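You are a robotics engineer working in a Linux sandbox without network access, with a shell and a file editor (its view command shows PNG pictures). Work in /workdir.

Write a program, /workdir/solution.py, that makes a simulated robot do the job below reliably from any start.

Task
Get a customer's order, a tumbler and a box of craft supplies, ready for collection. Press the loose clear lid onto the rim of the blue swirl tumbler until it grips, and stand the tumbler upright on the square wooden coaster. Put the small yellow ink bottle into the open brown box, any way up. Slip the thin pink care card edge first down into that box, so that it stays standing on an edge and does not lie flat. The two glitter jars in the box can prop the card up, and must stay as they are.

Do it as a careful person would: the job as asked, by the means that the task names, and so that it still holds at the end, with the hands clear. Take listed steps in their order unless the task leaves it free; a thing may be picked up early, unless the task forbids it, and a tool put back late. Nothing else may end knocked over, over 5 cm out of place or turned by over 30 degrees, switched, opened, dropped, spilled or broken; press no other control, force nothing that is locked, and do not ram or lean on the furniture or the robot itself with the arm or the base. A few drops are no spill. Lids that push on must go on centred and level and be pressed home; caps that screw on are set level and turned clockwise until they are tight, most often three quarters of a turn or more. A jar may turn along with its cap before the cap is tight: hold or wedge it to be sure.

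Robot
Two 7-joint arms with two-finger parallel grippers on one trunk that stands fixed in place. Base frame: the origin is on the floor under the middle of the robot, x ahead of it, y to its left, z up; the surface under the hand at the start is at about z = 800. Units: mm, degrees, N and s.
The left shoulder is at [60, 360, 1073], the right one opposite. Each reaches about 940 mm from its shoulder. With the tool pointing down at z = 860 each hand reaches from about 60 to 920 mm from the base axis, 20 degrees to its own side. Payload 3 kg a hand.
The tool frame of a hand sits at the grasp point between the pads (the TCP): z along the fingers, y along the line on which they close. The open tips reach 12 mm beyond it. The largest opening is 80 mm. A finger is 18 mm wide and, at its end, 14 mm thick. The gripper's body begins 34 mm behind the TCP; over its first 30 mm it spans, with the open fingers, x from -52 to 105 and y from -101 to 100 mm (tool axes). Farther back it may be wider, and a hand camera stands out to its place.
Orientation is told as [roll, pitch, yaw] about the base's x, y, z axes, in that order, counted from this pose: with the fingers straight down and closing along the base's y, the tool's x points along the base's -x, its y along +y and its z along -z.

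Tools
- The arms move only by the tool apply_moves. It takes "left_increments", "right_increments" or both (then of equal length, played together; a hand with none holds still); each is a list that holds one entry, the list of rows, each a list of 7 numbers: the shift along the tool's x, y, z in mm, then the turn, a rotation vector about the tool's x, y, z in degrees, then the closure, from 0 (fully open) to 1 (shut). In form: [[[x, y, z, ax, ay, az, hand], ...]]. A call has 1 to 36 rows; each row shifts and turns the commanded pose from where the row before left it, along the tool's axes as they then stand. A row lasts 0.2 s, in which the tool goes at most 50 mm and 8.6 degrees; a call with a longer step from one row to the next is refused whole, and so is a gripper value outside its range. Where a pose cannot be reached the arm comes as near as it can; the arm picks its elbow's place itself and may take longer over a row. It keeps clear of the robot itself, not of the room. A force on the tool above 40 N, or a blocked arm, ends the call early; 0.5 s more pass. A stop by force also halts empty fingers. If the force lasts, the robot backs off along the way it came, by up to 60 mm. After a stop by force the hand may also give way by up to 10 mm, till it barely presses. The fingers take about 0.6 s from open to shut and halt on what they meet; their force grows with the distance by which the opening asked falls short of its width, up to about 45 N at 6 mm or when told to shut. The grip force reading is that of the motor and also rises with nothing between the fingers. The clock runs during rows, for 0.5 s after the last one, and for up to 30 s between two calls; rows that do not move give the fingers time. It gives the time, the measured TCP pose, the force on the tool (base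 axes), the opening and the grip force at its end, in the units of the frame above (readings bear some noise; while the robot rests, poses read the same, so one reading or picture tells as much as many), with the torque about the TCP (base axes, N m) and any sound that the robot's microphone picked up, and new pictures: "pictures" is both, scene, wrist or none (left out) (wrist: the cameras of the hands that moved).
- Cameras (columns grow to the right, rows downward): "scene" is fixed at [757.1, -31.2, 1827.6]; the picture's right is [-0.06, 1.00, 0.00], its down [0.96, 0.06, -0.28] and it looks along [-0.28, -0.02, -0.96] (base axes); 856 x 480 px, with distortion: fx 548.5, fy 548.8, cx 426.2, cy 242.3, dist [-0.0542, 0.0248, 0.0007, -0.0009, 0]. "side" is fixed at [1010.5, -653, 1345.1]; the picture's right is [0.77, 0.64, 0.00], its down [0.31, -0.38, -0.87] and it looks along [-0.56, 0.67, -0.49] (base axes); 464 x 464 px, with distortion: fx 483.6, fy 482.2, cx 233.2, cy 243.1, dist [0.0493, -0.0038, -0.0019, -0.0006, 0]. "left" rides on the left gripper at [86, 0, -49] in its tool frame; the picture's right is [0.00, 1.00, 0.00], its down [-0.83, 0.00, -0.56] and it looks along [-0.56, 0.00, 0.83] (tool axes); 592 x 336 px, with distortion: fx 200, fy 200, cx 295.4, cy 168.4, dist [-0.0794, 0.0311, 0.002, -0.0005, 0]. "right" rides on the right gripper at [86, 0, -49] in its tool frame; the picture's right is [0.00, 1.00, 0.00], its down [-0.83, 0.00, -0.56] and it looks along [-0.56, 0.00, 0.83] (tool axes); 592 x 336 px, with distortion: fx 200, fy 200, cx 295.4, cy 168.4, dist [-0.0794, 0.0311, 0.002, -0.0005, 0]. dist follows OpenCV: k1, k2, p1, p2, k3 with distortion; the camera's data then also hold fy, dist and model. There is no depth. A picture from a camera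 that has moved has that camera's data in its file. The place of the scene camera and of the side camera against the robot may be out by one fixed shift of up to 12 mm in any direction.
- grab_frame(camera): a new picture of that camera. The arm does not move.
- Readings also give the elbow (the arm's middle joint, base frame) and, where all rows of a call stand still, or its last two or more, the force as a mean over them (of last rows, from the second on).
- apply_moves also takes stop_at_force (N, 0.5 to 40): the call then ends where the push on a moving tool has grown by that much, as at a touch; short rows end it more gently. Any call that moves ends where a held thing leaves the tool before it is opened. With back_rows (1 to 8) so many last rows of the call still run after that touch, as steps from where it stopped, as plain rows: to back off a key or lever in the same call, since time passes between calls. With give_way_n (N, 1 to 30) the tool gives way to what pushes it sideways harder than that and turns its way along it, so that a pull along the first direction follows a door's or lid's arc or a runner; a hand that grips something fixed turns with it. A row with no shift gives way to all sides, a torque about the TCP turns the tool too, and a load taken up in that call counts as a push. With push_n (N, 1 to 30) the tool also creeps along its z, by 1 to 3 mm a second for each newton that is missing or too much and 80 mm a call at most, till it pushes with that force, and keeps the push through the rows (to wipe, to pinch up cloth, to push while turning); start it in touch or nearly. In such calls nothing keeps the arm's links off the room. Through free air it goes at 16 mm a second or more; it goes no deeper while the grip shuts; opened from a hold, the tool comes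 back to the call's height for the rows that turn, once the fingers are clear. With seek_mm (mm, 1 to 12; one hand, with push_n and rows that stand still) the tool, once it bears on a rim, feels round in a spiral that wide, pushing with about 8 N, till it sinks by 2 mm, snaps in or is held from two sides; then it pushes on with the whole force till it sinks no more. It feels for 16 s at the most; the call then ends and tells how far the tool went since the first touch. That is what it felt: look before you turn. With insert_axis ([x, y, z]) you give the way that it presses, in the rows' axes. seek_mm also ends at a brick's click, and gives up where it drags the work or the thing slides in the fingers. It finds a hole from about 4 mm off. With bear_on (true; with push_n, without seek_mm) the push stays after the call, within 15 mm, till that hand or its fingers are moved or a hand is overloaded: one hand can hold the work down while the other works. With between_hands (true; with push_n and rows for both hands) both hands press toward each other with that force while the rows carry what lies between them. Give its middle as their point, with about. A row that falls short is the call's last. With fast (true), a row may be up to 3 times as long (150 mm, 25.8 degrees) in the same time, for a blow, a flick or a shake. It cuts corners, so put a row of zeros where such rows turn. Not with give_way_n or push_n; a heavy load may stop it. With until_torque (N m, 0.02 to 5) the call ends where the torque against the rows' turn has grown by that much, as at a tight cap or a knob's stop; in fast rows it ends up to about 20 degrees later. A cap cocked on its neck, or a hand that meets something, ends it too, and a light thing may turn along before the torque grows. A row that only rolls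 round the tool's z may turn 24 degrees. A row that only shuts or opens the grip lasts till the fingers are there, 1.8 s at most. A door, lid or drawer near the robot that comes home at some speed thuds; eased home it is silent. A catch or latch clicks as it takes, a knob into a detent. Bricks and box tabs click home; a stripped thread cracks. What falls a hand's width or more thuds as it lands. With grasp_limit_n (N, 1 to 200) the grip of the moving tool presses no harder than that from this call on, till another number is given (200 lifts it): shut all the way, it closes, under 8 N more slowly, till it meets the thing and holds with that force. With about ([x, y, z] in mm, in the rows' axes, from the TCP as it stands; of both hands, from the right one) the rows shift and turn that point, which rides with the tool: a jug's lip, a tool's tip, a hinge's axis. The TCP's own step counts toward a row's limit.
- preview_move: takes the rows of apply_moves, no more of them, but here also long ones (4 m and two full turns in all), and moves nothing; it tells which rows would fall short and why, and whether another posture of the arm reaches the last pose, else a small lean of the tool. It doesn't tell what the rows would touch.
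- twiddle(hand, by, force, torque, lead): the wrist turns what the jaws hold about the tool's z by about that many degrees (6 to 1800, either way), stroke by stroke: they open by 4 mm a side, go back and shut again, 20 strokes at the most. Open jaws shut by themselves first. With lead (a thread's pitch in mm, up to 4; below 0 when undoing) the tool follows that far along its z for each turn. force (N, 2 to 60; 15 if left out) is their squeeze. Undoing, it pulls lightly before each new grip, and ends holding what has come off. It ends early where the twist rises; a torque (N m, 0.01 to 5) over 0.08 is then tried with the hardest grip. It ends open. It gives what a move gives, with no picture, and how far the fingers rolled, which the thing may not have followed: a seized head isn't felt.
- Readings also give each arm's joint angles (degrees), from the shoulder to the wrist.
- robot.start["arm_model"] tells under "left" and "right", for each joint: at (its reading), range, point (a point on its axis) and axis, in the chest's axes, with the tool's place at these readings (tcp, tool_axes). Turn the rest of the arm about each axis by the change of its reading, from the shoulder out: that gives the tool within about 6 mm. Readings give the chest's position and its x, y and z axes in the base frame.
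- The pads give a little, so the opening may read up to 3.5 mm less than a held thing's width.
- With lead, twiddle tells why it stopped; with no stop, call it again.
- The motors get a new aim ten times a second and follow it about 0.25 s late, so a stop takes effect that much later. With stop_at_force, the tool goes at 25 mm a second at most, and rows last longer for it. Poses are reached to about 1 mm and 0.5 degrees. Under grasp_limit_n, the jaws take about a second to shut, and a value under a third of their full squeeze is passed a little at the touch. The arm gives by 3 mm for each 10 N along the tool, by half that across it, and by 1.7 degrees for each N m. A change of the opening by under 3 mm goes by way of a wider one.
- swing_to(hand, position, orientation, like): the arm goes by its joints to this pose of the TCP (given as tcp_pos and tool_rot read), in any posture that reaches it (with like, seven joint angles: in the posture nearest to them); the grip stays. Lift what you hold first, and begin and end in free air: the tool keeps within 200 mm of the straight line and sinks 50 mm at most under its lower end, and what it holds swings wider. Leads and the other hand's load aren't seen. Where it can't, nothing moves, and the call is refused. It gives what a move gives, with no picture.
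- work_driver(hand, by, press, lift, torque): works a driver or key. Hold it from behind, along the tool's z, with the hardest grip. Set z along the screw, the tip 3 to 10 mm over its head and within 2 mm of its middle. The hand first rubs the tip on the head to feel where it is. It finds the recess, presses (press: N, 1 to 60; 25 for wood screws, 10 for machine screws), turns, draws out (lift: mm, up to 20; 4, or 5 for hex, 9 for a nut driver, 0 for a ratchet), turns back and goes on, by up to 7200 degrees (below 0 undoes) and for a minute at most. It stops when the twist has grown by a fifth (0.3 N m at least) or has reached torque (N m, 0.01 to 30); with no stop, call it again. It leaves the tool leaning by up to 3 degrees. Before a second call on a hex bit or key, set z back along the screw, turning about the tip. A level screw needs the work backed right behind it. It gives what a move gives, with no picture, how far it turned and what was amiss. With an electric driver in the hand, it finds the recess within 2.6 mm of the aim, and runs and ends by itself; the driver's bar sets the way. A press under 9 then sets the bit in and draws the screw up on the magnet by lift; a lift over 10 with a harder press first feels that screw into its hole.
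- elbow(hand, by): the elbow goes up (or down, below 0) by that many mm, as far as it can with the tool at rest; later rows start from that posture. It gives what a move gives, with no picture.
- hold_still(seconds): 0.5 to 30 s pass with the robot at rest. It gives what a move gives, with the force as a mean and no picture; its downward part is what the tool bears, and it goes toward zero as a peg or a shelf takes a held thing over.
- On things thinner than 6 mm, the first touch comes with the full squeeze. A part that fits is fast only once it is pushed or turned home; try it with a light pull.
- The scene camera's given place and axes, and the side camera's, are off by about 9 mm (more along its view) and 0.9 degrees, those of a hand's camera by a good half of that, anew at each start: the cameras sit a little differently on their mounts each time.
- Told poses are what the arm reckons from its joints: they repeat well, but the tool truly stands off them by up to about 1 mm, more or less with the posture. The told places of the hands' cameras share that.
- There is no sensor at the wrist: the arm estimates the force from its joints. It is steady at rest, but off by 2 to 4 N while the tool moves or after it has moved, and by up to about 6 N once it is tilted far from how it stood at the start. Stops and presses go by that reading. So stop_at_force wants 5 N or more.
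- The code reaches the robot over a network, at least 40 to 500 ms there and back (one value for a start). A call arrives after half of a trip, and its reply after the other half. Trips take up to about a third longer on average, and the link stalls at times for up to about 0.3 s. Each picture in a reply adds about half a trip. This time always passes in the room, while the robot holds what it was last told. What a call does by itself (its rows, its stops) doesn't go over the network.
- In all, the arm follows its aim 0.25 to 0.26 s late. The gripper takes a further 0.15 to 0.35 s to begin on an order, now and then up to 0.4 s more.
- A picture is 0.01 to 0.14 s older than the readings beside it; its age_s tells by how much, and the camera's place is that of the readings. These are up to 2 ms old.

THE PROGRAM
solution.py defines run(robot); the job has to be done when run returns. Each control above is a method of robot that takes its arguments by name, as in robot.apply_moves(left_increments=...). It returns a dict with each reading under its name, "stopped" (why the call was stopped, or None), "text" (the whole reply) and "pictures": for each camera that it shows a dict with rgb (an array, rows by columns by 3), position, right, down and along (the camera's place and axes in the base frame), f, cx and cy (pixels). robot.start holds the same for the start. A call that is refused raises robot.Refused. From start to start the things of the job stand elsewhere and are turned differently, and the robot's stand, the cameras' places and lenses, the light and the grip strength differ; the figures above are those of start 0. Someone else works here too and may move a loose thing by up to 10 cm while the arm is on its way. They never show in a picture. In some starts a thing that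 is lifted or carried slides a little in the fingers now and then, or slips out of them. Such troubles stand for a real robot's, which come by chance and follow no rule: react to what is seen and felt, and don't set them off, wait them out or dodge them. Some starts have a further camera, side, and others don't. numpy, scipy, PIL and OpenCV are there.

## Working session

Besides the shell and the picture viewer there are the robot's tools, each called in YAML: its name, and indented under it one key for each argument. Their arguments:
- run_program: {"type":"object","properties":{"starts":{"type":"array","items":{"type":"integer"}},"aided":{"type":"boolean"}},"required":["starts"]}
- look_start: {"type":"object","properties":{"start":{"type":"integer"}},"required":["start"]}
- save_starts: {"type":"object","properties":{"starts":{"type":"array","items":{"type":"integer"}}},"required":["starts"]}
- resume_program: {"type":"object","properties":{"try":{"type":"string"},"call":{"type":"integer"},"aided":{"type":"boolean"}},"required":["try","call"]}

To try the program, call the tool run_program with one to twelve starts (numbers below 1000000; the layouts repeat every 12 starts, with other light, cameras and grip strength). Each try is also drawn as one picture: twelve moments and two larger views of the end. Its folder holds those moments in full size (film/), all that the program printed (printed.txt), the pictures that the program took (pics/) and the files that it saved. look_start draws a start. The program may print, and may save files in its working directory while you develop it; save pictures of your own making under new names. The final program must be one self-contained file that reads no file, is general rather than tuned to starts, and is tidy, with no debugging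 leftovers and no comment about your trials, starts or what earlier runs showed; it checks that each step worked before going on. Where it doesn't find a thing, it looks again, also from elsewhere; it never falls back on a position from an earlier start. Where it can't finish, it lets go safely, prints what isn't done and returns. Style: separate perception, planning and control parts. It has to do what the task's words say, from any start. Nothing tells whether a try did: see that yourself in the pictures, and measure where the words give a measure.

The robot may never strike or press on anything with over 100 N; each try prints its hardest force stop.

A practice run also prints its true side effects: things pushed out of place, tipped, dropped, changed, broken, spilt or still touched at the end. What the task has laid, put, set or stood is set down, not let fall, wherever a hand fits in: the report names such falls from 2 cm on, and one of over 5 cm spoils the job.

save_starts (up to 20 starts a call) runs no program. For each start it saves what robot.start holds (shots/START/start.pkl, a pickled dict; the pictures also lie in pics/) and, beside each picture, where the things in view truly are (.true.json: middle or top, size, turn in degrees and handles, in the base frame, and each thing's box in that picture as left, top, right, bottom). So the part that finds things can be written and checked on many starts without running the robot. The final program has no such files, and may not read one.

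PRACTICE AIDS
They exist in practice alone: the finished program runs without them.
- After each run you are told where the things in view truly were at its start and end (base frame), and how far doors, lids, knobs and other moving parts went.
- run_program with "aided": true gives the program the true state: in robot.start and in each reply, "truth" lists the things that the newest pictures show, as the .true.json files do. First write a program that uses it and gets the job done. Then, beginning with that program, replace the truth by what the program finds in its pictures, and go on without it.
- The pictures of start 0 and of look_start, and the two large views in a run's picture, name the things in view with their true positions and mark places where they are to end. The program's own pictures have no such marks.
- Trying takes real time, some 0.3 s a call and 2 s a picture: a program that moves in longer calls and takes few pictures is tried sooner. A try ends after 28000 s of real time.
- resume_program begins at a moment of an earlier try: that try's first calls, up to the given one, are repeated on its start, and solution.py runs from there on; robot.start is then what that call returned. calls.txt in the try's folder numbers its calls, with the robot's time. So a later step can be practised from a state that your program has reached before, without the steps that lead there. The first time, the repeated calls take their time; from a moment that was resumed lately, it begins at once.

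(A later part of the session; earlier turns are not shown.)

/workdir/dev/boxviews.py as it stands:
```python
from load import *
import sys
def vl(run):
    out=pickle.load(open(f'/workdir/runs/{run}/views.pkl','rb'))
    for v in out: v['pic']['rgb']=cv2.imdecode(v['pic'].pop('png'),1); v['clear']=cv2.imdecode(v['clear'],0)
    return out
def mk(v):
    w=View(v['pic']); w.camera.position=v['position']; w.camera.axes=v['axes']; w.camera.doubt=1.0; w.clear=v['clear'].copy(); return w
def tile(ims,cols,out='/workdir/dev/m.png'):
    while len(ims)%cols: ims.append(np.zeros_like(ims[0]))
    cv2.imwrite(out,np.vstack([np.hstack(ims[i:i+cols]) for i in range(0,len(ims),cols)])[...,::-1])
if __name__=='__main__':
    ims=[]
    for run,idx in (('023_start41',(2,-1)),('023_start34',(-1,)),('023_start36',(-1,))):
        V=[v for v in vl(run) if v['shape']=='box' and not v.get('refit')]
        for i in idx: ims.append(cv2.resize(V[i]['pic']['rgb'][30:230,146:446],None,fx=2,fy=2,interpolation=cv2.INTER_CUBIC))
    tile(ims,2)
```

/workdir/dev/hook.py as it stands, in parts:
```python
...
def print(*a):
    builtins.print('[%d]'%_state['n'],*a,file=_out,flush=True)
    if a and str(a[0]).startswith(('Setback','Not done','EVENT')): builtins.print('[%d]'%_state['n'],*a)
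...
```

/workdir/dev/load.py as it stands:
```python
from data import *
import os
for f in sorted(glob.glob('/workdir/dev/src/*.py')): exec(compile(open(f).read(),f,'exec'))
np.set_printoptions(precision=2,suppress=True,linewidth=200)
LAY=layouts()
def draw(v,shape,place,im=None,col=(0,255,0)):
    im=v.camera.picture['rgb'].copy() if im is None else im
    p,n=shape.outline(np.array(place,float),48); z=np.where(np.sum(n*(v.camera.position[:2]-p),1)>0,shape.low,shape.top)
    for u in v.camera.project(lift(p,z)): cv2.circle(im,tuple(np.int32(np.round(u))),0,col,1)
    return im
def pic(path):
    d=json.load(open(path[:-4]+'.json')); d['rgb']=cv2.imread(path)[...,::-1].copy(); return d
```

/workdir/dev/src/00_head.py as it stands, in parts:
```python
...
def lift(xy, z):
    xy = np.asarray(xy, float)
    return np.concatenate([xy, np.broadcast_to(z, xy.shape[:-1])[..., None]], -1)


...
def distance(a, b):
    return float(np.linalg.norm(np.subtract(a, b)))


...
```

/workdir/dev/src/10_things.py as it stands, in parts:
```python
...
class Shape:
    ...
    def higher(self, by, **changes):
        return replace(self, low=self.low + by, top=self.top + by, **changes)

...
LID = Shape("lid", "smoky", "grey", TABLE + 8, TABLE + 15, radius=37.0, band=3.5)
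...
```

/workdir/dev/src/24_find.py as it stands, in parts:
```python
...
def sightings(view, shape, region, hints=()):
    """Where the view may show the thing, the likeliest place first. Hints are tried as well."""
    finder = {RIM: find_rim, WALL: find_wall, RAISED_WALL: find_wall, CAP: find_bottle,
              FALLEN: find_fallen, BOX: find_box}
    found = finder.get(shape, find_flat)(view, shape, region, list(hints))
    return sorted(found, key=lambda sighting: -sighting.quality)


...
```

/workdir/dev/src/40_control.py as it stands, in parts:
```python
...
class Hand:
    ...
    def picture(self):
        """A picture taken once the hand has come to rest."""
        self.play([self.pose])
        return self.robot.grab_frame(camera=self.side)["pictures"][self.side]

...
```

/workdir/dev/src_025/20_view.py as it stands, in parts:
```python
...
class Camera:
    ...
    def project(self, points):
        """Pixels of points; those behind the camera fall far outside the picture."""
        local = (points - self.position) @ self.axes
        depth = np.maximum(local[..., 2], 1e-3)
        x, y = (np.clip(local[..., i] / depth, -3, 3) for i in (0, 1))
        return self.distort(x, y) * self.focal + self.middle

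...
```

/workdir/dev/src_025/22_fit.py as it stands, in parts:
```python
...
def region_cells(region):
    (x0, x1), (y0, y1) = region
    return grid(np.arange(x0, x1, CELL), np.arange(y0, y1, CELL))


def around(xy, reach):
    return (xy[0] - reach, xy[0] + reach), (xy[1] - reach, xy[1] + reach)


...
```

run_program:
  starts: [53,54,55,56,57,58]
  aided: true

```text
start 53: the program ran to its end; ended at 401 s after 288 calls; force stops 0; side effects: none; picture: runs/026_start53/film.png
truly, at the start (base frame, mm): blue swirl tumbler middle [620.0, -150.0, 908.0], turned -90.0 degrees; wooden coaster middle [589.0, -285.0, 806.0], turned -29.0 degrees; yellow ink bottle middle [620.0, 290.0, 843.0], turned 0.0 degrees; packing box middle [700.0, 50.0, 844.0], turned -90.0 degrees; care card middle [519.0, 203.0, 801.0], turned 141.0 degrees; gift carton top [700.0, 50.0, 804.0], turned -90.0 degrees; lid middle [700.0, 95.0, 887.0], turned -90.0 degrees; ink bottle cap middle [620.0, 290.0, 873.0], turned 0.0 degrees; lid middle [700.0, 5.0, 887.0], turned -90.0 degrees; tumbler lid middle [540.0, -50.0, 807.0], turned -90.0 degrees; ink bottle cap middle [765.0, -246.0, 873.0], turned -86.0 degrees; ink bottle cap middle [761.0, -301.0, 873.0], turned -71.0 degrees; glitter jar middle [700.0, 95.0, 847.0], turned -90.0 degrees; ink bottle cap middle [760.0, -358.0, 873.0], turned -70.0 degrees
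truly, at the end (base frame, mm): blue swirl tumbler middle [586.0, -286.0, 920.0], turned -90.0 degrees; wooden coaster middle [589.0, -285.0, 806.0], turned -29.0 degrees; yellow ink bottle middle [701.0, 145.0, 847.0], turned 153.0 degrees; packing box middle [700.0, 50.0, 844.0], turned -90.0 degrees; care card middle [519.0, 203.0, 801.0], turned 141.0 degrees; gift carton top [700.0, 50.0, 804.0], turned -90.0 degrees; tumbler lid middle [583.0, -287.0, 1034.0], turned -89.0 degrees
truly, parts that move: drive socket turns from 0 (shut) to 360 (open) degrees: 0 at the start, 0 to 0 on the way, 0 at the end; turner switch turns from -12 (shut) to 12 (open) degrees: -12 at the start, -12 to -12 on the way, -12 at the end
[66] EVENT staged drop lid 3.9 [ 619.6 -149.7 1065.6    0.    12.8   -0. ]
[67] Setback: the lid has slipped out of the hand.
[118] Setback: the lid is nowhere to be seen.
[169] Setback: the lid is nowhere to be seen.
[169] Not done lay_lid
[191] EVENT staged drop tumbler 4.3 [ 587.6 -285.1 1039.3    0.     0.     0. ]
[192] Setback: the tumbler has slipped out of the hand.
[235] EVENT staged drop bottle 3.0 [619.9 289.3 884.    0.    0.  -14.6]
[236] EVENT thud None
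[236] Setback: the bottle has slipped out of the hand.

start 54: the program ran to its end; ended at 457 s after 301 calls; force stops 0; side effects: none; picture: runs/026_start54/film.png
truly, at the start (base frame, mm): blue swirl tumbler middle [499.0, -282.0, 908.0], turned -44.0 degrees; wooden coaster middle [650.0, -321.0, 806.0], turned -19.0 degrees; yellow ink bottle middle [620.0, 240.0, 843.0], turned 0.0 degrees; packing box middle [700.0, 0.0, 844.0], turned -90.0 degrees; care card middle [508.0, 241.0, 801.0], turned 144.0 degrees; gift carton top [700.0, 0.0, 804.0], turned -90.0 degrees; lid middle [700.0, 45.0, 887.0], turned -90.0 degrees; ink bottle cap middle [620.0, 240.0, 873.0], turned 0.0 degrees; lid middle [700.0, -45.0, 887.0], turned -90.0 degrees; glitter jar middle [700.0, 45.0, 847.0], turned -90.0 degrees; glitter jar middle [700.0, -45.0, 847.0], turned -90.0 degrees; ink bottle cap middle [765.0, -296.0, 873.0], turned -86.0 degrees; ink bottle cap middle [761.0, -351.0, 873.0], turned -71.0 degrees
truly, at the end (base frame, mm): blue swirl tumbler middle [649.0, -320.0, 920.0], turned -44.0 degrees; wooden coaster middle [650.0, -321.0, 806.0], turned -19.0 degrees; yellow ink bottle middle [701.0, 94.0, 847.0], turned 4.0 degrees; packing box middle [700.0, 0.0, 844.0], turned -90.0 degrees; care card middle [508.0, 241.0, 801.0], turned 144.0 degrees; gift carton top [700.0, 0.0, 804.0], turned -90.0 degrees; tumbler lid middle [643.0, -320.0, 1035.0], turned -100.0 degrees
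truly, parts that move: turner switch turns from -12 (shut) to 12 (open) degrees: -12 at the start, -12 to -12 on the way, -12 at the end; drive socket turns from 0 (shut) to 360 (open) degrees: 0 at the start, 0 to 0 on the way, 0 at the end
[64] EVENT staged drop lid 4.3 [ 496.5 -283.9 1062.7    0.4   13.2   -0. ]
[65] Setback: the lid has slipped out of the hand.
[113] Setback: the lid is nowhere to be seen.
[171] Setback: the lid is not where it was thought to be.
[171] Not done lay_lid
[191] EVENT staged drop tumbler 3.7 [ 650.4 -322.1 1039.    -0.     0.1    0.2]
[192] Setback: the tumbler has slipped out of the hand.
[246] EVENT staged drop bottle 2.9 [619.2 240.7 883.9  -0.2  -0.1 -90. ]
[247] EVENT thud None
[247] Setback: the bottle has slipped out of the hand.

start 55: the program ran to its end; ended at 426 s after 271 calls; force stops 0; side effects: ink yellow/cap was dropped, not set down; picture: runs/026_start55/film.png
truly, at the start (base frame, mm): blue swirl tumbler middle [592.0, -340.0, 908.0], turned -3.0 degrees; wooden coaster middle [714.0, -461.0, 806.0], turned -164.0 degrees; yellow ink bottle middle [670.0, 190.0, 843.0], turned 0.0 degrees; packing box middle [750.0, -50.0, 844.0], turned -90.0 degrees; care card middle [552.0, 242.0, 801.0], turned -30.0 degrees; gift carton top [750.0, -50.0, 804.0], turned -90.0 degrees; ink bottle cap middle [811.0, -401.0, 873.0], turned -71.0 degrees; ink bottle cap middle [811.0, -458.0, 873.0], turned -70.0 degrees; ink bottle cap middle [670.0, 190.0, 873.0], turned 0.0 degrees; ink bottle cap middle [815.0, -346.0, 873.0], turned -86.0 degrees; ink bottle cap middle [813.0, -519.0, 873.0], turned -89.0 degrees; lid middle [750.0, -5.0, 887.0], turned -90.0 degrees; tumbler lid middle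 [590.0, -150.0, 807.0], turned -90.0 degrees; teal ink bottle middle [811.0, -401.0, 843.0], turned -71.0 degrees
truly, at the end (base frame, mm): blue swirl tumbler middle [713.0, -462.0, 920.0], turned -3.0 degrees; wooden coaster middle [714.0, -461.0, 806.0], turned -164.0 degrees; yellow ink bottle middle [714.0, 102.0, 843.0], turned 0.0 degrees; packing box middle [750.0, -50.0, 844.0], turned -90.0 degrees; care card middle [552.0, 242.0, 801.0], turned -30.0 degrees; gift carton top [750.0, -50.0, 804.0], turned -90.0 degrees
truly, parts that move: turner switch turns from -12 (shut) to 12 (open) degrees: -12 at the start, -12 to -12 on the way, -12 at the end; drive socket turns from 0 (shut) to 360 (open) degrees: 0 at the start, 0 to 0 on the way, 0 at the end
[68] EVENT staged drop lid 3.5 [ 589.3 -150.8  839.7    0.     0.     0.1]
[69] EVENT thud None
[69] Setback: the lid has slipped out of the hand.
[104] Setback: the right hand did not get hold of the lid.
[135] Setback: the right hand did not get hold of the lid.
[135] Not done lay_lid
[156] EVENT staged drop tumbler 4.0 [ 712.6 -460.7 1039.3    0.1    0.1    0.2]
[157] Setback: the tumbler has slipped out of the hand.
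[222] EVENT staged drop bottle 2.5 [671.1 190.  883.6  -0.3  -0.1 -89.3]
[223] EVENT thud None
[223] Setback: the bottle has slipped out of the hand.
[252] Setback: no way to reach the place was found.
[267] Setback: no way to reach the place was found.
[267] Not done pack_bottle

start 56: the program ran to its end; ended at 551 s after 321 calls; force stops 0; side effects: none; picture: runs/026_start56/film.png
truly, at the start (base frame, mm): blue swirl tumbler middle [522.0, -212.0, 908.0], turned 38.0 degrees; wooden coaster middle [657.0, -447.0, 806.0], turned -123.0 degrees; yellow ink bottle middle [620.0, 240.0, 843.0], turned 0.0 degrees; packing box middle [700.0, 0.0, 844.0], turned -90.0 degrees; care card middle [513.0, 231.0, 801.0], turned -47.0 degrees; gift carton top [700.0, 0.0, 804.0], turned -90.0 degrees; ink bottle cap middle [620.0, 240.0, 873.0], turned 0.0 degrees; lid middle [700.0, 45.0, 887.0], turned -90.0 degrees; ink bottle cap middle [761.0, -351.0, 873.0], turned -71.0 degrees; turner switch middle [900.0, 304.0, 941.0], turned to -12.0 degrees (shut -12.0, open 12.0); ink bottle cap middle [765.0, -296.0, 873.0], turned -86.0 degrees; ink bottle cap middle [761.0, -408.0, 873.0], turned -70.0 degrees; glitter jar middle [700.0, 45.0, 847.0], turned -90.0 degrees; ink bottle cap middle [763.0, -469.0, 873.0], turned -89.0 degrees; drive socket middle [900.0, 253.0, 896.0], turned to 0.0 degrees (shut 0.0, open 360.0); lid middle [700.0, -45.0, 887.0], turned -90.0 degrees
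truly, at the end (base frame, mm): blue swirl tumbler middle [657.0, -446.0, 920.0], turned 37.0 degrees; wooden coaster middle [657.0, -447.0, 806.0], turned -123.0 degrees; yellow ink bottle middle [789.0, 279.0, 814.0], turned -131.0 degrees; packing box middle [700.0, 0.0, 844.0], turned -90.0 degrees; care card middle [513.0, 231.0, 801.0], turned -47.0 degrees; gift carton top [700.0, 0.0, 804.0], turned -90.0 degrees; tumbler lid middle [657.0, -446.0, 1030.0], turned -132.0 degrees
truly, parts that move: turner switch turns from -12 (shut) to 12 (open) degrees: -12 at the start, -12 to -12 on the way, -12 at the end; drive socket turns from 0 (shut) to 360 (open) degrees: 0 at the start, 0 to 0 on the way, 0 at the end
[70] EVENT staged drop lid 3.7 [ 523.3 -210.9 1064.8    0.3   13.  -134.9]
[71] Setback: the lid has slipped out of the hand.
[120] Setback: the lid is nowhere to be seen.
[169] Setback: the lid is nowhere to be seen.
[169] Not done lay_lid
[188] EVENT staged drop tumbler 2.2 [ 521.8 -212.4 1039.     0.     0.1    0. ]
[189] Setback: the tumbler has slipped out of the hand.
[191] EVENT moved lid [ 538. -284. 1019. -132.   12.] [ 534. -243. 1018. -132.    1.]  in right [36.5 54.4 90.9] w 80.0
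[263] EVENT thud stopped in row 9 (left hand): the held thing left the tool; the commanded pose is now the measured one
[263] Setback: the bottle has slipped out of the hand.
[297] Setback: the fingers came down on the bottle.
[315] EVENT staged drop bottle 3.9 [778.6 289.8 816.3   0.    0.3 -45. ]
[316] Setback: the bottle has slipped out of the hand.
[316] Not done pack_bottle

start 57: the program ran to its end; ended at 497 s after 335 calls; force stops 0; side effects: ink yellow/cap was dropped, not set down; picture: runs/026_start57/film.png
truly, at the start (base frame, mm): blue swirl tumbler middle [560.0, -326.0, 908.0], turned 163.0 degrees; wooden coaster middle [478.0, -192.0, 806.0], turned -122.0 degrees; yellow ink bottle middle [570.0, 290.0, 843.0], turned 0.0 degrees; packing box middle [650.0, 50.0, 844.0], turned -90.0 degrees; care card middle [472.0, 180.0, 801.0], turned -93.0 degrees; gift carton top [650.0, 50.0, 804.0], turned -90.0 degrees; ink bottle cap middle [711.0, -301.0, 873.0], turned -71.0 degrees; ink bottle cap middle [711.0, -358.0, 873.0], turned -70.0 degrees; ink bottle cap middle [715.0, -246.0, 873.0], turned -86.0 degrees; ink bottle cap middle [713.0, -419.0, 873.0], turned -89.0 degrees; lid middle [650.0, 95.0, 887.0], turned -90.0 degrees; teal ink bottle middle [711.0, -301.0, 843.0], turned -71.0 degrees; ink bottle cap middle [797.0, -273.0, 873.0], turned -89.0 degrees; blue ink bottle middle [711.0, -358.0, 843.0], turned -70.0 degrees; ink bottle cap middle [712.0, -476.0, 873.0], turned -106.0 degrees; white ink bottle middle [715.0, -246.0, 843.0], turned -86.0 degrees
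truly, at the end (base frame, mm): blue swirl tumbler middle [477.0, -190.0, 920.0], turned 139.0 degrees; wooden coaster middle [478.0, -192.0, 806.0], turned -122.0 degrees; yellow ink bottle middle [651.0, 147.0, 847.0], turned -149.0 degrees; packing box middle [650.0, 50.0, 844.0], turned -90.0 degrees; care card middle [472.0, 180.0, 801.0], turned -93.0 degrees; gift carton top [650.0, 50.0, 804.0], turned -90.0 degrees; tumbler lid middle [477.0, -190.0, 1030.0], turned -111.0 degrees; ink bottle cap middle [712.0, -476.0, 873.0], turned -106.0 degrees; ink bottle cap middle [713.0, -419.0, 873.0], turned -89.0 degrees; ink bottle cap middle [711.0, -358.0, 873.0], turned -70.0 degrees
truly, parts that move: drive socket turns from 0 (shut) to 360 (open) degrees: 0 at the start, 0 to 0 on the way, 0 at the end; turner switch turns from -12 (shut) to 12 (open) degrees: -12 at the start, -12 to -12 on the way, -12 at the end
[68] EVENT staged drop lid 5.3 [ 559.3 -324.8 1065.     0.1   12.5    0.3]
[69] Setback: the lid has slipped out of the hand.
[120] Setback: the lid is nowhere to be seen.
[170] Setback: the lid is nowhere to be seen.
[170] Not done lay_lid
[189] EVENT staged drop tumbler 3.1 [ 560.3 -326.7 1039.    -0.2    0.     0.2]
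[190] Setback: the tumbler has slipped out of the hand.
[283] EVENT staged drop bottle 2.8 [571.5 292.5 884.6   0.3   0.1 -89.8]
[284] EVENT thud None
[284] Setback: the bottle has slipped out of the hand.

start 58: the program ran to its end; ended at 398 s after 288 calls; force stops 0; side effects: ink yellow/cap was dropped, not set down; picture: runs/026_start58/film.png
truly, at the start (base frame, mm): blue swirl tumbler middle [540.0, -373.0, 908.0], turned -26.0 degrees; wooden coaster middle [547.0, -171.0, 806.0], turned 93.0 degrees; yellow ink bottle middle [620.0, 290.0, 843.0], turned 0.0 degrees; packing box middle [700.0, 50.0, 844.0], turned -90.0 degrees; care card middle [552.0, 122.0, 801.0], turned -45.0 degrees; gift carton top [700.0, 50.0, 804.0], turned -90.0 degrees; ink bottle cap middle [620.0, 290.0, 873.0], turned 0.0 degrees; lid middle [700.0, 95.0, 887.0], turned -90.0 degrees; lid middle [700.0, 5.0, 887.0], turned -90.0 degrees; glitter jar middle [700.0, 95.0, 847.0], turned -90.0 degrees; ink bottle cap middle [765.0, -246.0, 873.0], turned -86.0 degrees; tumbler lid middle [540.0, -50.0, 807.0], turned -90.0 degrees; ink bottle cap middle [761.0, -301.0, 873.0], turned -71.0 degrees; ink bottle cap middle [760.0, -358.0, 873.0], turned -70.0 degrees; glitter jar middle [700.0, 5.0, 847.0], turned -90.0 degrees; white ink bottle middle [765.0, -246.0, 843.0], turned -86.0 degrees
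truly, at the end (base frame, mm): blue swirl tumbler middle [545.0, -170.0, 920.0], turned -25.0 degrees; wooden coaster middle [547.0, -171.0, 806.0], turned 93.0 degrees; yellow ink bottle middle [699.0, 143.0, 847.0], turned 0.0 degrees; packing box middle [700.0, 50.0, 844.0], turned -90.0 degrees; care card middle [552.0, 122.0, 801.0], turned -45.0 degrees; gift carton top [700.0, 50.0, 804.0], turned -90.0 degrees; tumbler lid middle [545.0, -170.0, 1030.0], turned -85.0 degrees
truly, parts that move: drive socket turns from 0 (shut) to 360 (open) degrees: 0 at the start, 0 to 0 on the way, 0 at the end; turner switch turns from -12 (shut) to 12 (open) degrees: -12 at the start, -12 to -12 on the way, -12 at the end
[68] EVENT staged drop lid 6.4 [ 539.2 -372.  1051.6    0.2   13.    -0. ]
[69] Setback: the lid has slipped out of the hand.
[119] Setback: the lid is nowhere to be seen.
[178] Setback: the lid is not where it was thought to be.
[178] Not done lay_lid
[197] EVENT staged drop tumbler 3.4 [ 540.6 -373.2 1039.5   -0.3    0.2   -0.1]
[198] Setback: the tumbler has slipped out of the hand.
[280] EVENT staged drop bottle 3.1 [699.2 144.2 984.5  -0.1  -0.1 -90. ]
[281] EVENT thud None
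[281] Setback: the bottle has slipped out of the hand.
```

```bash
cd /workdir; t(){ awk -F'[][]' -v a=$2 -v b=$3 '$2>=a && $2<=b' runs/026_start$1/trace.txt | sed 's/array//g; s/ stopped: stopped in//' | cut -c1-150; }; echo 55 lid; t 55 68 104 | grep -v "   at " | head -20; echo 55 bottle; t 55 222 252 | grep -v "   at " | head; echo 56 bottle; t 56 262 316 | head -40; for s in 53 54 56 57 58; do echo lid $s; grep -A3 "staged drop lid" runs/026_start$s/trace.txt | grep "true lid" | cut -c1-100; done
```

```text
55 lid
[68]       true lid [ 590. -151.  828.  -90.    0.]  in right [-0.7 -0.2 11.7] w 73.9
[68] EVENT staged drop lid 3.5 [ 589.3 -150.8  839.7    0.     0.     0.1]
[69]       true lid [ 575. -242.  807.  107.  180.] 
[69]        apply_moves stopped: None heard: thud
[69] EVENT thud None
[69] Setback: the lid has slipped out of the hand.
[74]    see box brown 888.0 (([749.4, -50.2,  90.7]), 'q 1.00', 'err', ([-0.6, -0.2]))
[81]    pick lid 3 ('smoky', 815.0, ([ 570.4, -241.9,    0. ])) true [ 575. -242.  807.  107.  180.]
[84]    see lid smoky 815.0 (([ 572.1, -242.1,    0. ]), 'q 0.91', 'err', ([-2.9, -0.1]))
[87]    see tumbler black 1017.0 (([ 591.4, -339.7,    0. ]), 'q 0.99', 'err', ([-0.6,  0.3]))
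[90]    see tumbler black 1017.0 (([ 591.5, -340. ,    0. ]), 'q 1.00', 'err', ([-0.5,  0. ]))
[93]    see lid smoky 815.0 (([ 572. , -240.1,    0. ]), 'q 0.93', 'err', ([-3. ,  1.9]))
[97]    refit lid [-0.9  1.6  0. ] q 0.67 shown 1.00 borne 0.67 err [-3.9  3.5]
[104] Setback: the right hand did not get hold of the lid.
55 bottle
[222]       true bottle [671. 190. 863.   0.   1.]  in left [ 0.   0.  20.6] w 21.6
[222] EVENT staged drop bottle 2.5 [671.1 190.  883.6  -0.3  -0.1 -89.3]
[223]       true bottle [714. 102. 843.   0.   0.] 
[223]        apply_moves stopped: None heard: thud
[223] EVENT thud None
[223] Setback: the bottle has slipped out of the hand.
[230]    see box brown 888.0 (([749.3, -49.9,  90.7]), 'q 0.98', 'err', ([-0.7,  0.1]))
[247]    pick bottle 3 ('dark', 870.0, ([712.3, 113.8,  -0. ])) true [714. 102. 843.   0.   0.]
[250]    see bottle dark 870.0 (([713.8, 102.9,  -0. ]), 'q 0.60', 'err', ([-0.2,  0.9]))
[252] Setback: no way to reach the place was found.
56 bottle
[262]       true bottle [619. 240. 863.   0.   0.]  in left [-0.8 -0.7 20.5] w 21.6
[263]       true bottle [756. 241. 814.  52.  91.] 
[263]        apply_moves row 9 (left hand): the held thing left the tool; the commanded pose is now the measured one heard: thud
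[263] EVENT thud stopped in row 9 (left hand): the held thing left the tool; the commanded pose is now the measured one
[263] Setback: the bottle has slipped out of the hand.
[264]       true bottle [ 789.  278.  814. -130.   91.] 
[268]    at right [ 699.2   -1.3 1046.4   -0.1    0.1    0. ] [ 18.  37.  18.  69. -11.  75.  34.]
[270]    see box brown 888.0 (([700. ,   0.7,  89.5]), 'q 1.00', 'err', ([0. , 0.7]))
[273]    at left [ 759.6   59.8 1044.6    0.1    0.2   -0.6] [ 13.  46.  19.  55. -13.  81.  28.]
[278]    at right [ 759.4  -59.5 1048.4    0.1    0.    -0.5] [16. 45. 12. 55. -9. 80. 27.]
[287]    pick bottle 3 ('cap', 813.0, ([791.8, 277.9, -44.4])) true [ 789.  278.  814. -130.   91.]
[288]    at left [792.6 278.9 973.7  -0.1   0.1   0. ] [-1. 40. 11. 74. -7. 66. 10.]
[290]    see bottle cap 813.0 (([791.5, 276.3, -45.2]), 'q 1.00', 'err', ([ 2.5, -1.7]))
[291]    at left [779.3 290.1 957.    0.2   0.  -44.9] [ -8.  39.  17.  81. -12.  62. -33.]
[293]    see bottle cap 813.0 (([792.6, 276. , -44. ]), 'q 1.00', 'err', ([ 3.6, -2. ]))
[297]        apply_moves row 4 (left hand): the force on the tool changed by as much as was asked; the commanded pose now lies on the row's line, as f
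[297] Setback: the fingers came down on the bottle.
[300]    at left [ 699.8    0.7 1048.     0.1    0.1   -0.6] [ 19.  37.  16.  69. -10.  75.  33.]
[302]    see box brown 888.0 (([699.8,   0.1,  90.2]), 'q 1.00', 'err', ([-0.2,  0.1]))
[303]    at left [792.7 276.5 972.5   0.1   0.3   0.1] [-2. 41. 12. 74. -8. 66. 11.]
[305]    see bottle cap 813.0 (([791.5, 276. , -45.1]), 'q 1.00', 'err', ([ 2.5, -2. ]))
[306]    at left [778.5 288.9 955.7  -0.1  -0.1 -45.1] [ -8.  39.  19.  81. -13.  62. -33.]
[308]    see bottle cap 813.0 (([791.3, 277. , -44.5]), 'q 1.00', 'err', ([ 2.3, -1. ]))
[315] EVENT staged drop bottle 3.9 [778.6 289.8 816.3   0.    0.3 -45. ]
[316] Setback: the bottle has slipped out of the hand.
[316] Not done pack_bottle
lid 53
[67]       true lid [ 616. -150. 1023.  -90.   11.]  in right [-6.1 -0.6 42.3] w 80.0
lid 54
[65]       true lid [ 493. -282. 1023.  -99.   16.]  in right [-5.6  1.4 39.6] w 80.1
lid 56
[71]       true lid [ 525. -209. 1023.  -92.   12.]  in left [-7.1 -0.4 41.2] w 80.0
lid 57
[69]       true lid [ 555. -327. 1023.  -96.   15.]  in right [-3.9 -0.3 28.5] w 80.1
lid 58
[69]       true lid [ 535. -373. 1023.  -91.   12.]  in right [-2.7  0.  28.6] w 79.9
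```

```bash
cd /workdir; t(){ awk -F'[][]' -v a=$2 -v b=$3 '$2>=a && $2<=b' runs/026_start$1/trace.txt | sed 's/array//g; s/ stopped: stopped in//' | cut -c1-140; }; for s in 53 54 57 58; do echo == $s; grep -A3 "staged drop bottle" runs/026_start$s/trace.txt | grep "true bottle" | cut -c1-100; grep -A4 "staged drop tumbler" runs/026_start$s/trace.txt | grep "true tumbler" | cut -c1-100; grep "off the coaster" runs/026_start$s/trace.txt | tr '\n' ' '; echo; done; echo 57; t 57 205 250 | grep -v "true lid" | head -30
```

```text
== 53
[236]       true bottle [647. 243. 843.  33.   0.] 
[192]       true tumbler [ 586. -286.  920.  -90.    0.]  in right [  2.4  -1.  108.2] w 80.0
[174] tumbler off the coaster's middle 138.7838855109576 [204] tumbler off the coaster's middle 0.9877062725054042 
== 54
[247]       true bottle [620. 238. 843.   3.   0.] 
[192]       true tumbler [ 649. -320.  920.  -44.    0.]  in right [  1.4   1.8 117.7] w 80.1
[176] tumbler off the coaster's middle 149.54528535016334 [221] tumbler off the coaster's middle 1.3324951196013284 
== 57
[284]       true bottle [585. 265. 843.  31.   0.] 
[190]       true tumbler [ 500. -216.  924.  160.   11.]  in right [-23.2 -23.6 114.9] w 80.1
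[191]       true tumbler [ 501. -219.  924.  139.    9.]  in right [-24.  -26.7 114.8] w 80.1
[175] tumbler off the coaster's middle 166.96704978028734 [228] tumbler off the coaster's middle 46.179262677358146 [249] tumbler off the coaster's middle 0.4963844156899784 
== 58
[281]       true bottle [699. 143. 847.   0.   0.] 
[198]       true tumbler [ 544. -193.  924.  -25.    9.]  in right [  1.1 -20.6 115. ] w 79.9
[200]       true tumbler [ 543. -211.  920.  -26.    0.] 
[183] tumbler off the coaster's middle 202.0391366174008 [224] tumbler off the coaster's middle 39.31843806883844 [245] tumbler off the coaster's middle 1.3900636289976394 
57
[205]    pick tumbler 5 False true [ 493. -234.  920.  139.    0.]
[208]    at left [ 430.2  150.3 1099.6   -0.1   -0.1   -0. ] [ 10. -24.  18. 138.   8.  65.  23.]
[210]    pick tumbler 6 False true [ 493. -234.  920.  139.    0.]
[213]    at right [ 430.8 -199.  1099.2   -0.     0.1    0.1] [ 13. -27.   9. 141.   5.  66.  19.]
[215]    pick tumbler 7 False true [ 493. -234.  920.  139.    0.]
[218]    at left [ 600.1  381.3 1099.2   -0.2    0.1  -60. ] [ 10.  -2. -12. 117.  -0.  66. -62.]
[220]    pick tumbler 8 False true [ 493. -234.  920.  139.    0.]
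[223]    at right [ 600.3 -419.9 1099.6   -0.1    0.3   60. ] [ 15.  -2. -21. 116.  -1.  65. -66.]
[225]    pick tumbler 9 ('glaze', 1028.0, ([ 496. , -236.9,   -0. ])) true [ 493. -234.  920.  139.    0.]
[226]    at right [ 414.9 -236.6 1082.7   -0.2    0.1    0.3] [ 16. -31.   3. 147.   1.  64.  18.]
[228]    see tumbler glaze 1028.0 (([ 492.5, -235.4,    0. ]), 'q 0.71', 'err', ([-0.5, -1.4]))
[228] tumbler off the coaster's middle 46.179262677358146
[229]    at right [ 484.3 -215.2 1132.1   -0.1    0.1   -0.1] [ 16. -20.   3. 130.   1.  69.  18.]
[231] way free True
[232]    at right [ 412.9 -233.9 1081.9   -0.    -0.1   -0.1] [ 17. -31.   2. 148.   1.  64.  19.]
[234]    see tumbler glaze 1028.0 (([ 492.5, -235.2,    0. ]), 'q 0.73', 'err', ([-0.5, -1.2]))
[239]       true tumbler [ 493. -235.  948.  139.    0.]  in right [-0.9  0.6 91.5] w 73.5
[240]       true tumbler [ 477. -192.  947.  139.    1.]  in right [-0.4  0.6 91.4] w 73.5
[242]    refit coaster [-0.  -0.6  0.1] q 1.00 shown 0.59 borne 1.00 err [-1.1 -0.6]
[243]       true tumbler [ 477. -191.  921.  139.    1.]  in right [-0.2  1.2 91.2] w 73.5
[243]        apply_moves row 12 (right hand): the force on the tool changed by as much as was asked; the commanded pose now lies on the row'
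[243] stand height 0.20000000000004547
[249]    see tumbler glaze 1028.0 (([ 476.8, -191.5,    0. ]), 'q 0.72', 'err', ([-0.2, -1.5]))
[249] tumbler off the coaster's middle 0.4963844156899784
```

```bash
cd /workdir/dev; cat > t2.py <<'E'
from boxviews import *
ims=[]
S=LID.higher(213,cue='veil')
for run in ('026_start53','026_start54','026_start57','026_start58'):
    V=[v for v in vl(run) if 'lid' in v['true'] and v['true']['lid'][2]>1015 and v['true']['tumbler'][2]<910 and v['true']['lid'][4]>5]
    V=sorted(V,key=lambda v:distance(v['position'][:2],v['true']['lid'][:2])+(v['position'][2]>1500)*999)
    got=[]
    for v in V:
        if any(distance(v['position'],g)<20 for g in got): continue
        got.append(v['position'])
        w=mk(v); t=v['true']['lid']
        print(run,v['n'],(v['position']-t[:3]).round(),[((s.place[:2]-t[:2]).round(1),round(float(s.quality),2),round(float(s.borne_out),2)) for s in sightings(w,S,around(t,40),[np.r_[v['true']['tumbler'][:2],0]])][:2])
        cells=cv2.resize(region_cells(around(t,70)),None,fx=5,fy=5)
        px=w.camera.project(lift(cells,1027)).astype(np.float32)
        ims.append(cv2.remap(w.camera.picture['rgb'],px[...,0],px[...,1],cv2.INTER_CUBIC))
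        if len(got)==3: break
tile(ims,6)
E
python t2.py | sed 's/array//g'
```

```text
026_start53 136 [-84.  55. 132.] [(([-27.9,  28.2]), 0.39, 0.43), (([2.1, 0.3]), 0.11, 0.62)]
026_start53 88 [-83. -63. 132.] [(([3.1, 3.2]), 0.57, 0.57), (([-20.7,  -7.2]), 0.55, 0.55)]
026_start53 174 [-162.   -4.  103.] [(([-12.3,   0.8]), 0.53, 0.53), (([ 2.9, -1.4]), 0.4, 0.4)]
026_start54 129 [-72.  59. 120.] [(([-38.5,  16.4]), 0.4, 0.4), (([ 7.9, -2.2]), 0.34, 0.57)]
026_start54 83 [-73. -61. 121.] [(([-24.3,  -9.8]), 0.45, 0.51), (([5.9, 1.8]), 0.4, 0.47)]
026_start54 179 [ 84. -82.  -8.] [(([6., 0.]), 0.0, 0.0)]
026_start57 68 [-64.   4.  72.] [(([-21.8,  18.9]), 0.44, 0.44), (([-18.6,  -0.9]), 0.21, 0.22)]
026_start57 90 [-76. -57. 122.] [(([-6.4, -4.9]), 0.65, 0.65), (([-24.6, -10.1]), 0.54, 0.54)]
026_start57 137 [-76.  64. 121.] [(([ 4.4, -2.8]), 0.52, 0.52), (([ 3.7, -0. ]), 0.5, 0.5)]
026_start58 67 [-73.  -4.  81.] [(([-27.4,  15.4]), 0.39, 0.39), (([-25.2, -14.1]), 0.34, 0.34)]
026_start58 86 [-86.  56. 127.] [(([-7.8,  4.4]), 0.61, 0.61), (([4.1, 0.1]), 0.54, 0.54)]
026_start58 139 [-86. -64. 127.] [(([-6.6, -5.7]), 0.66, 0.72), (([-32.4, -13.3]), 0.48, 0.48)]
```

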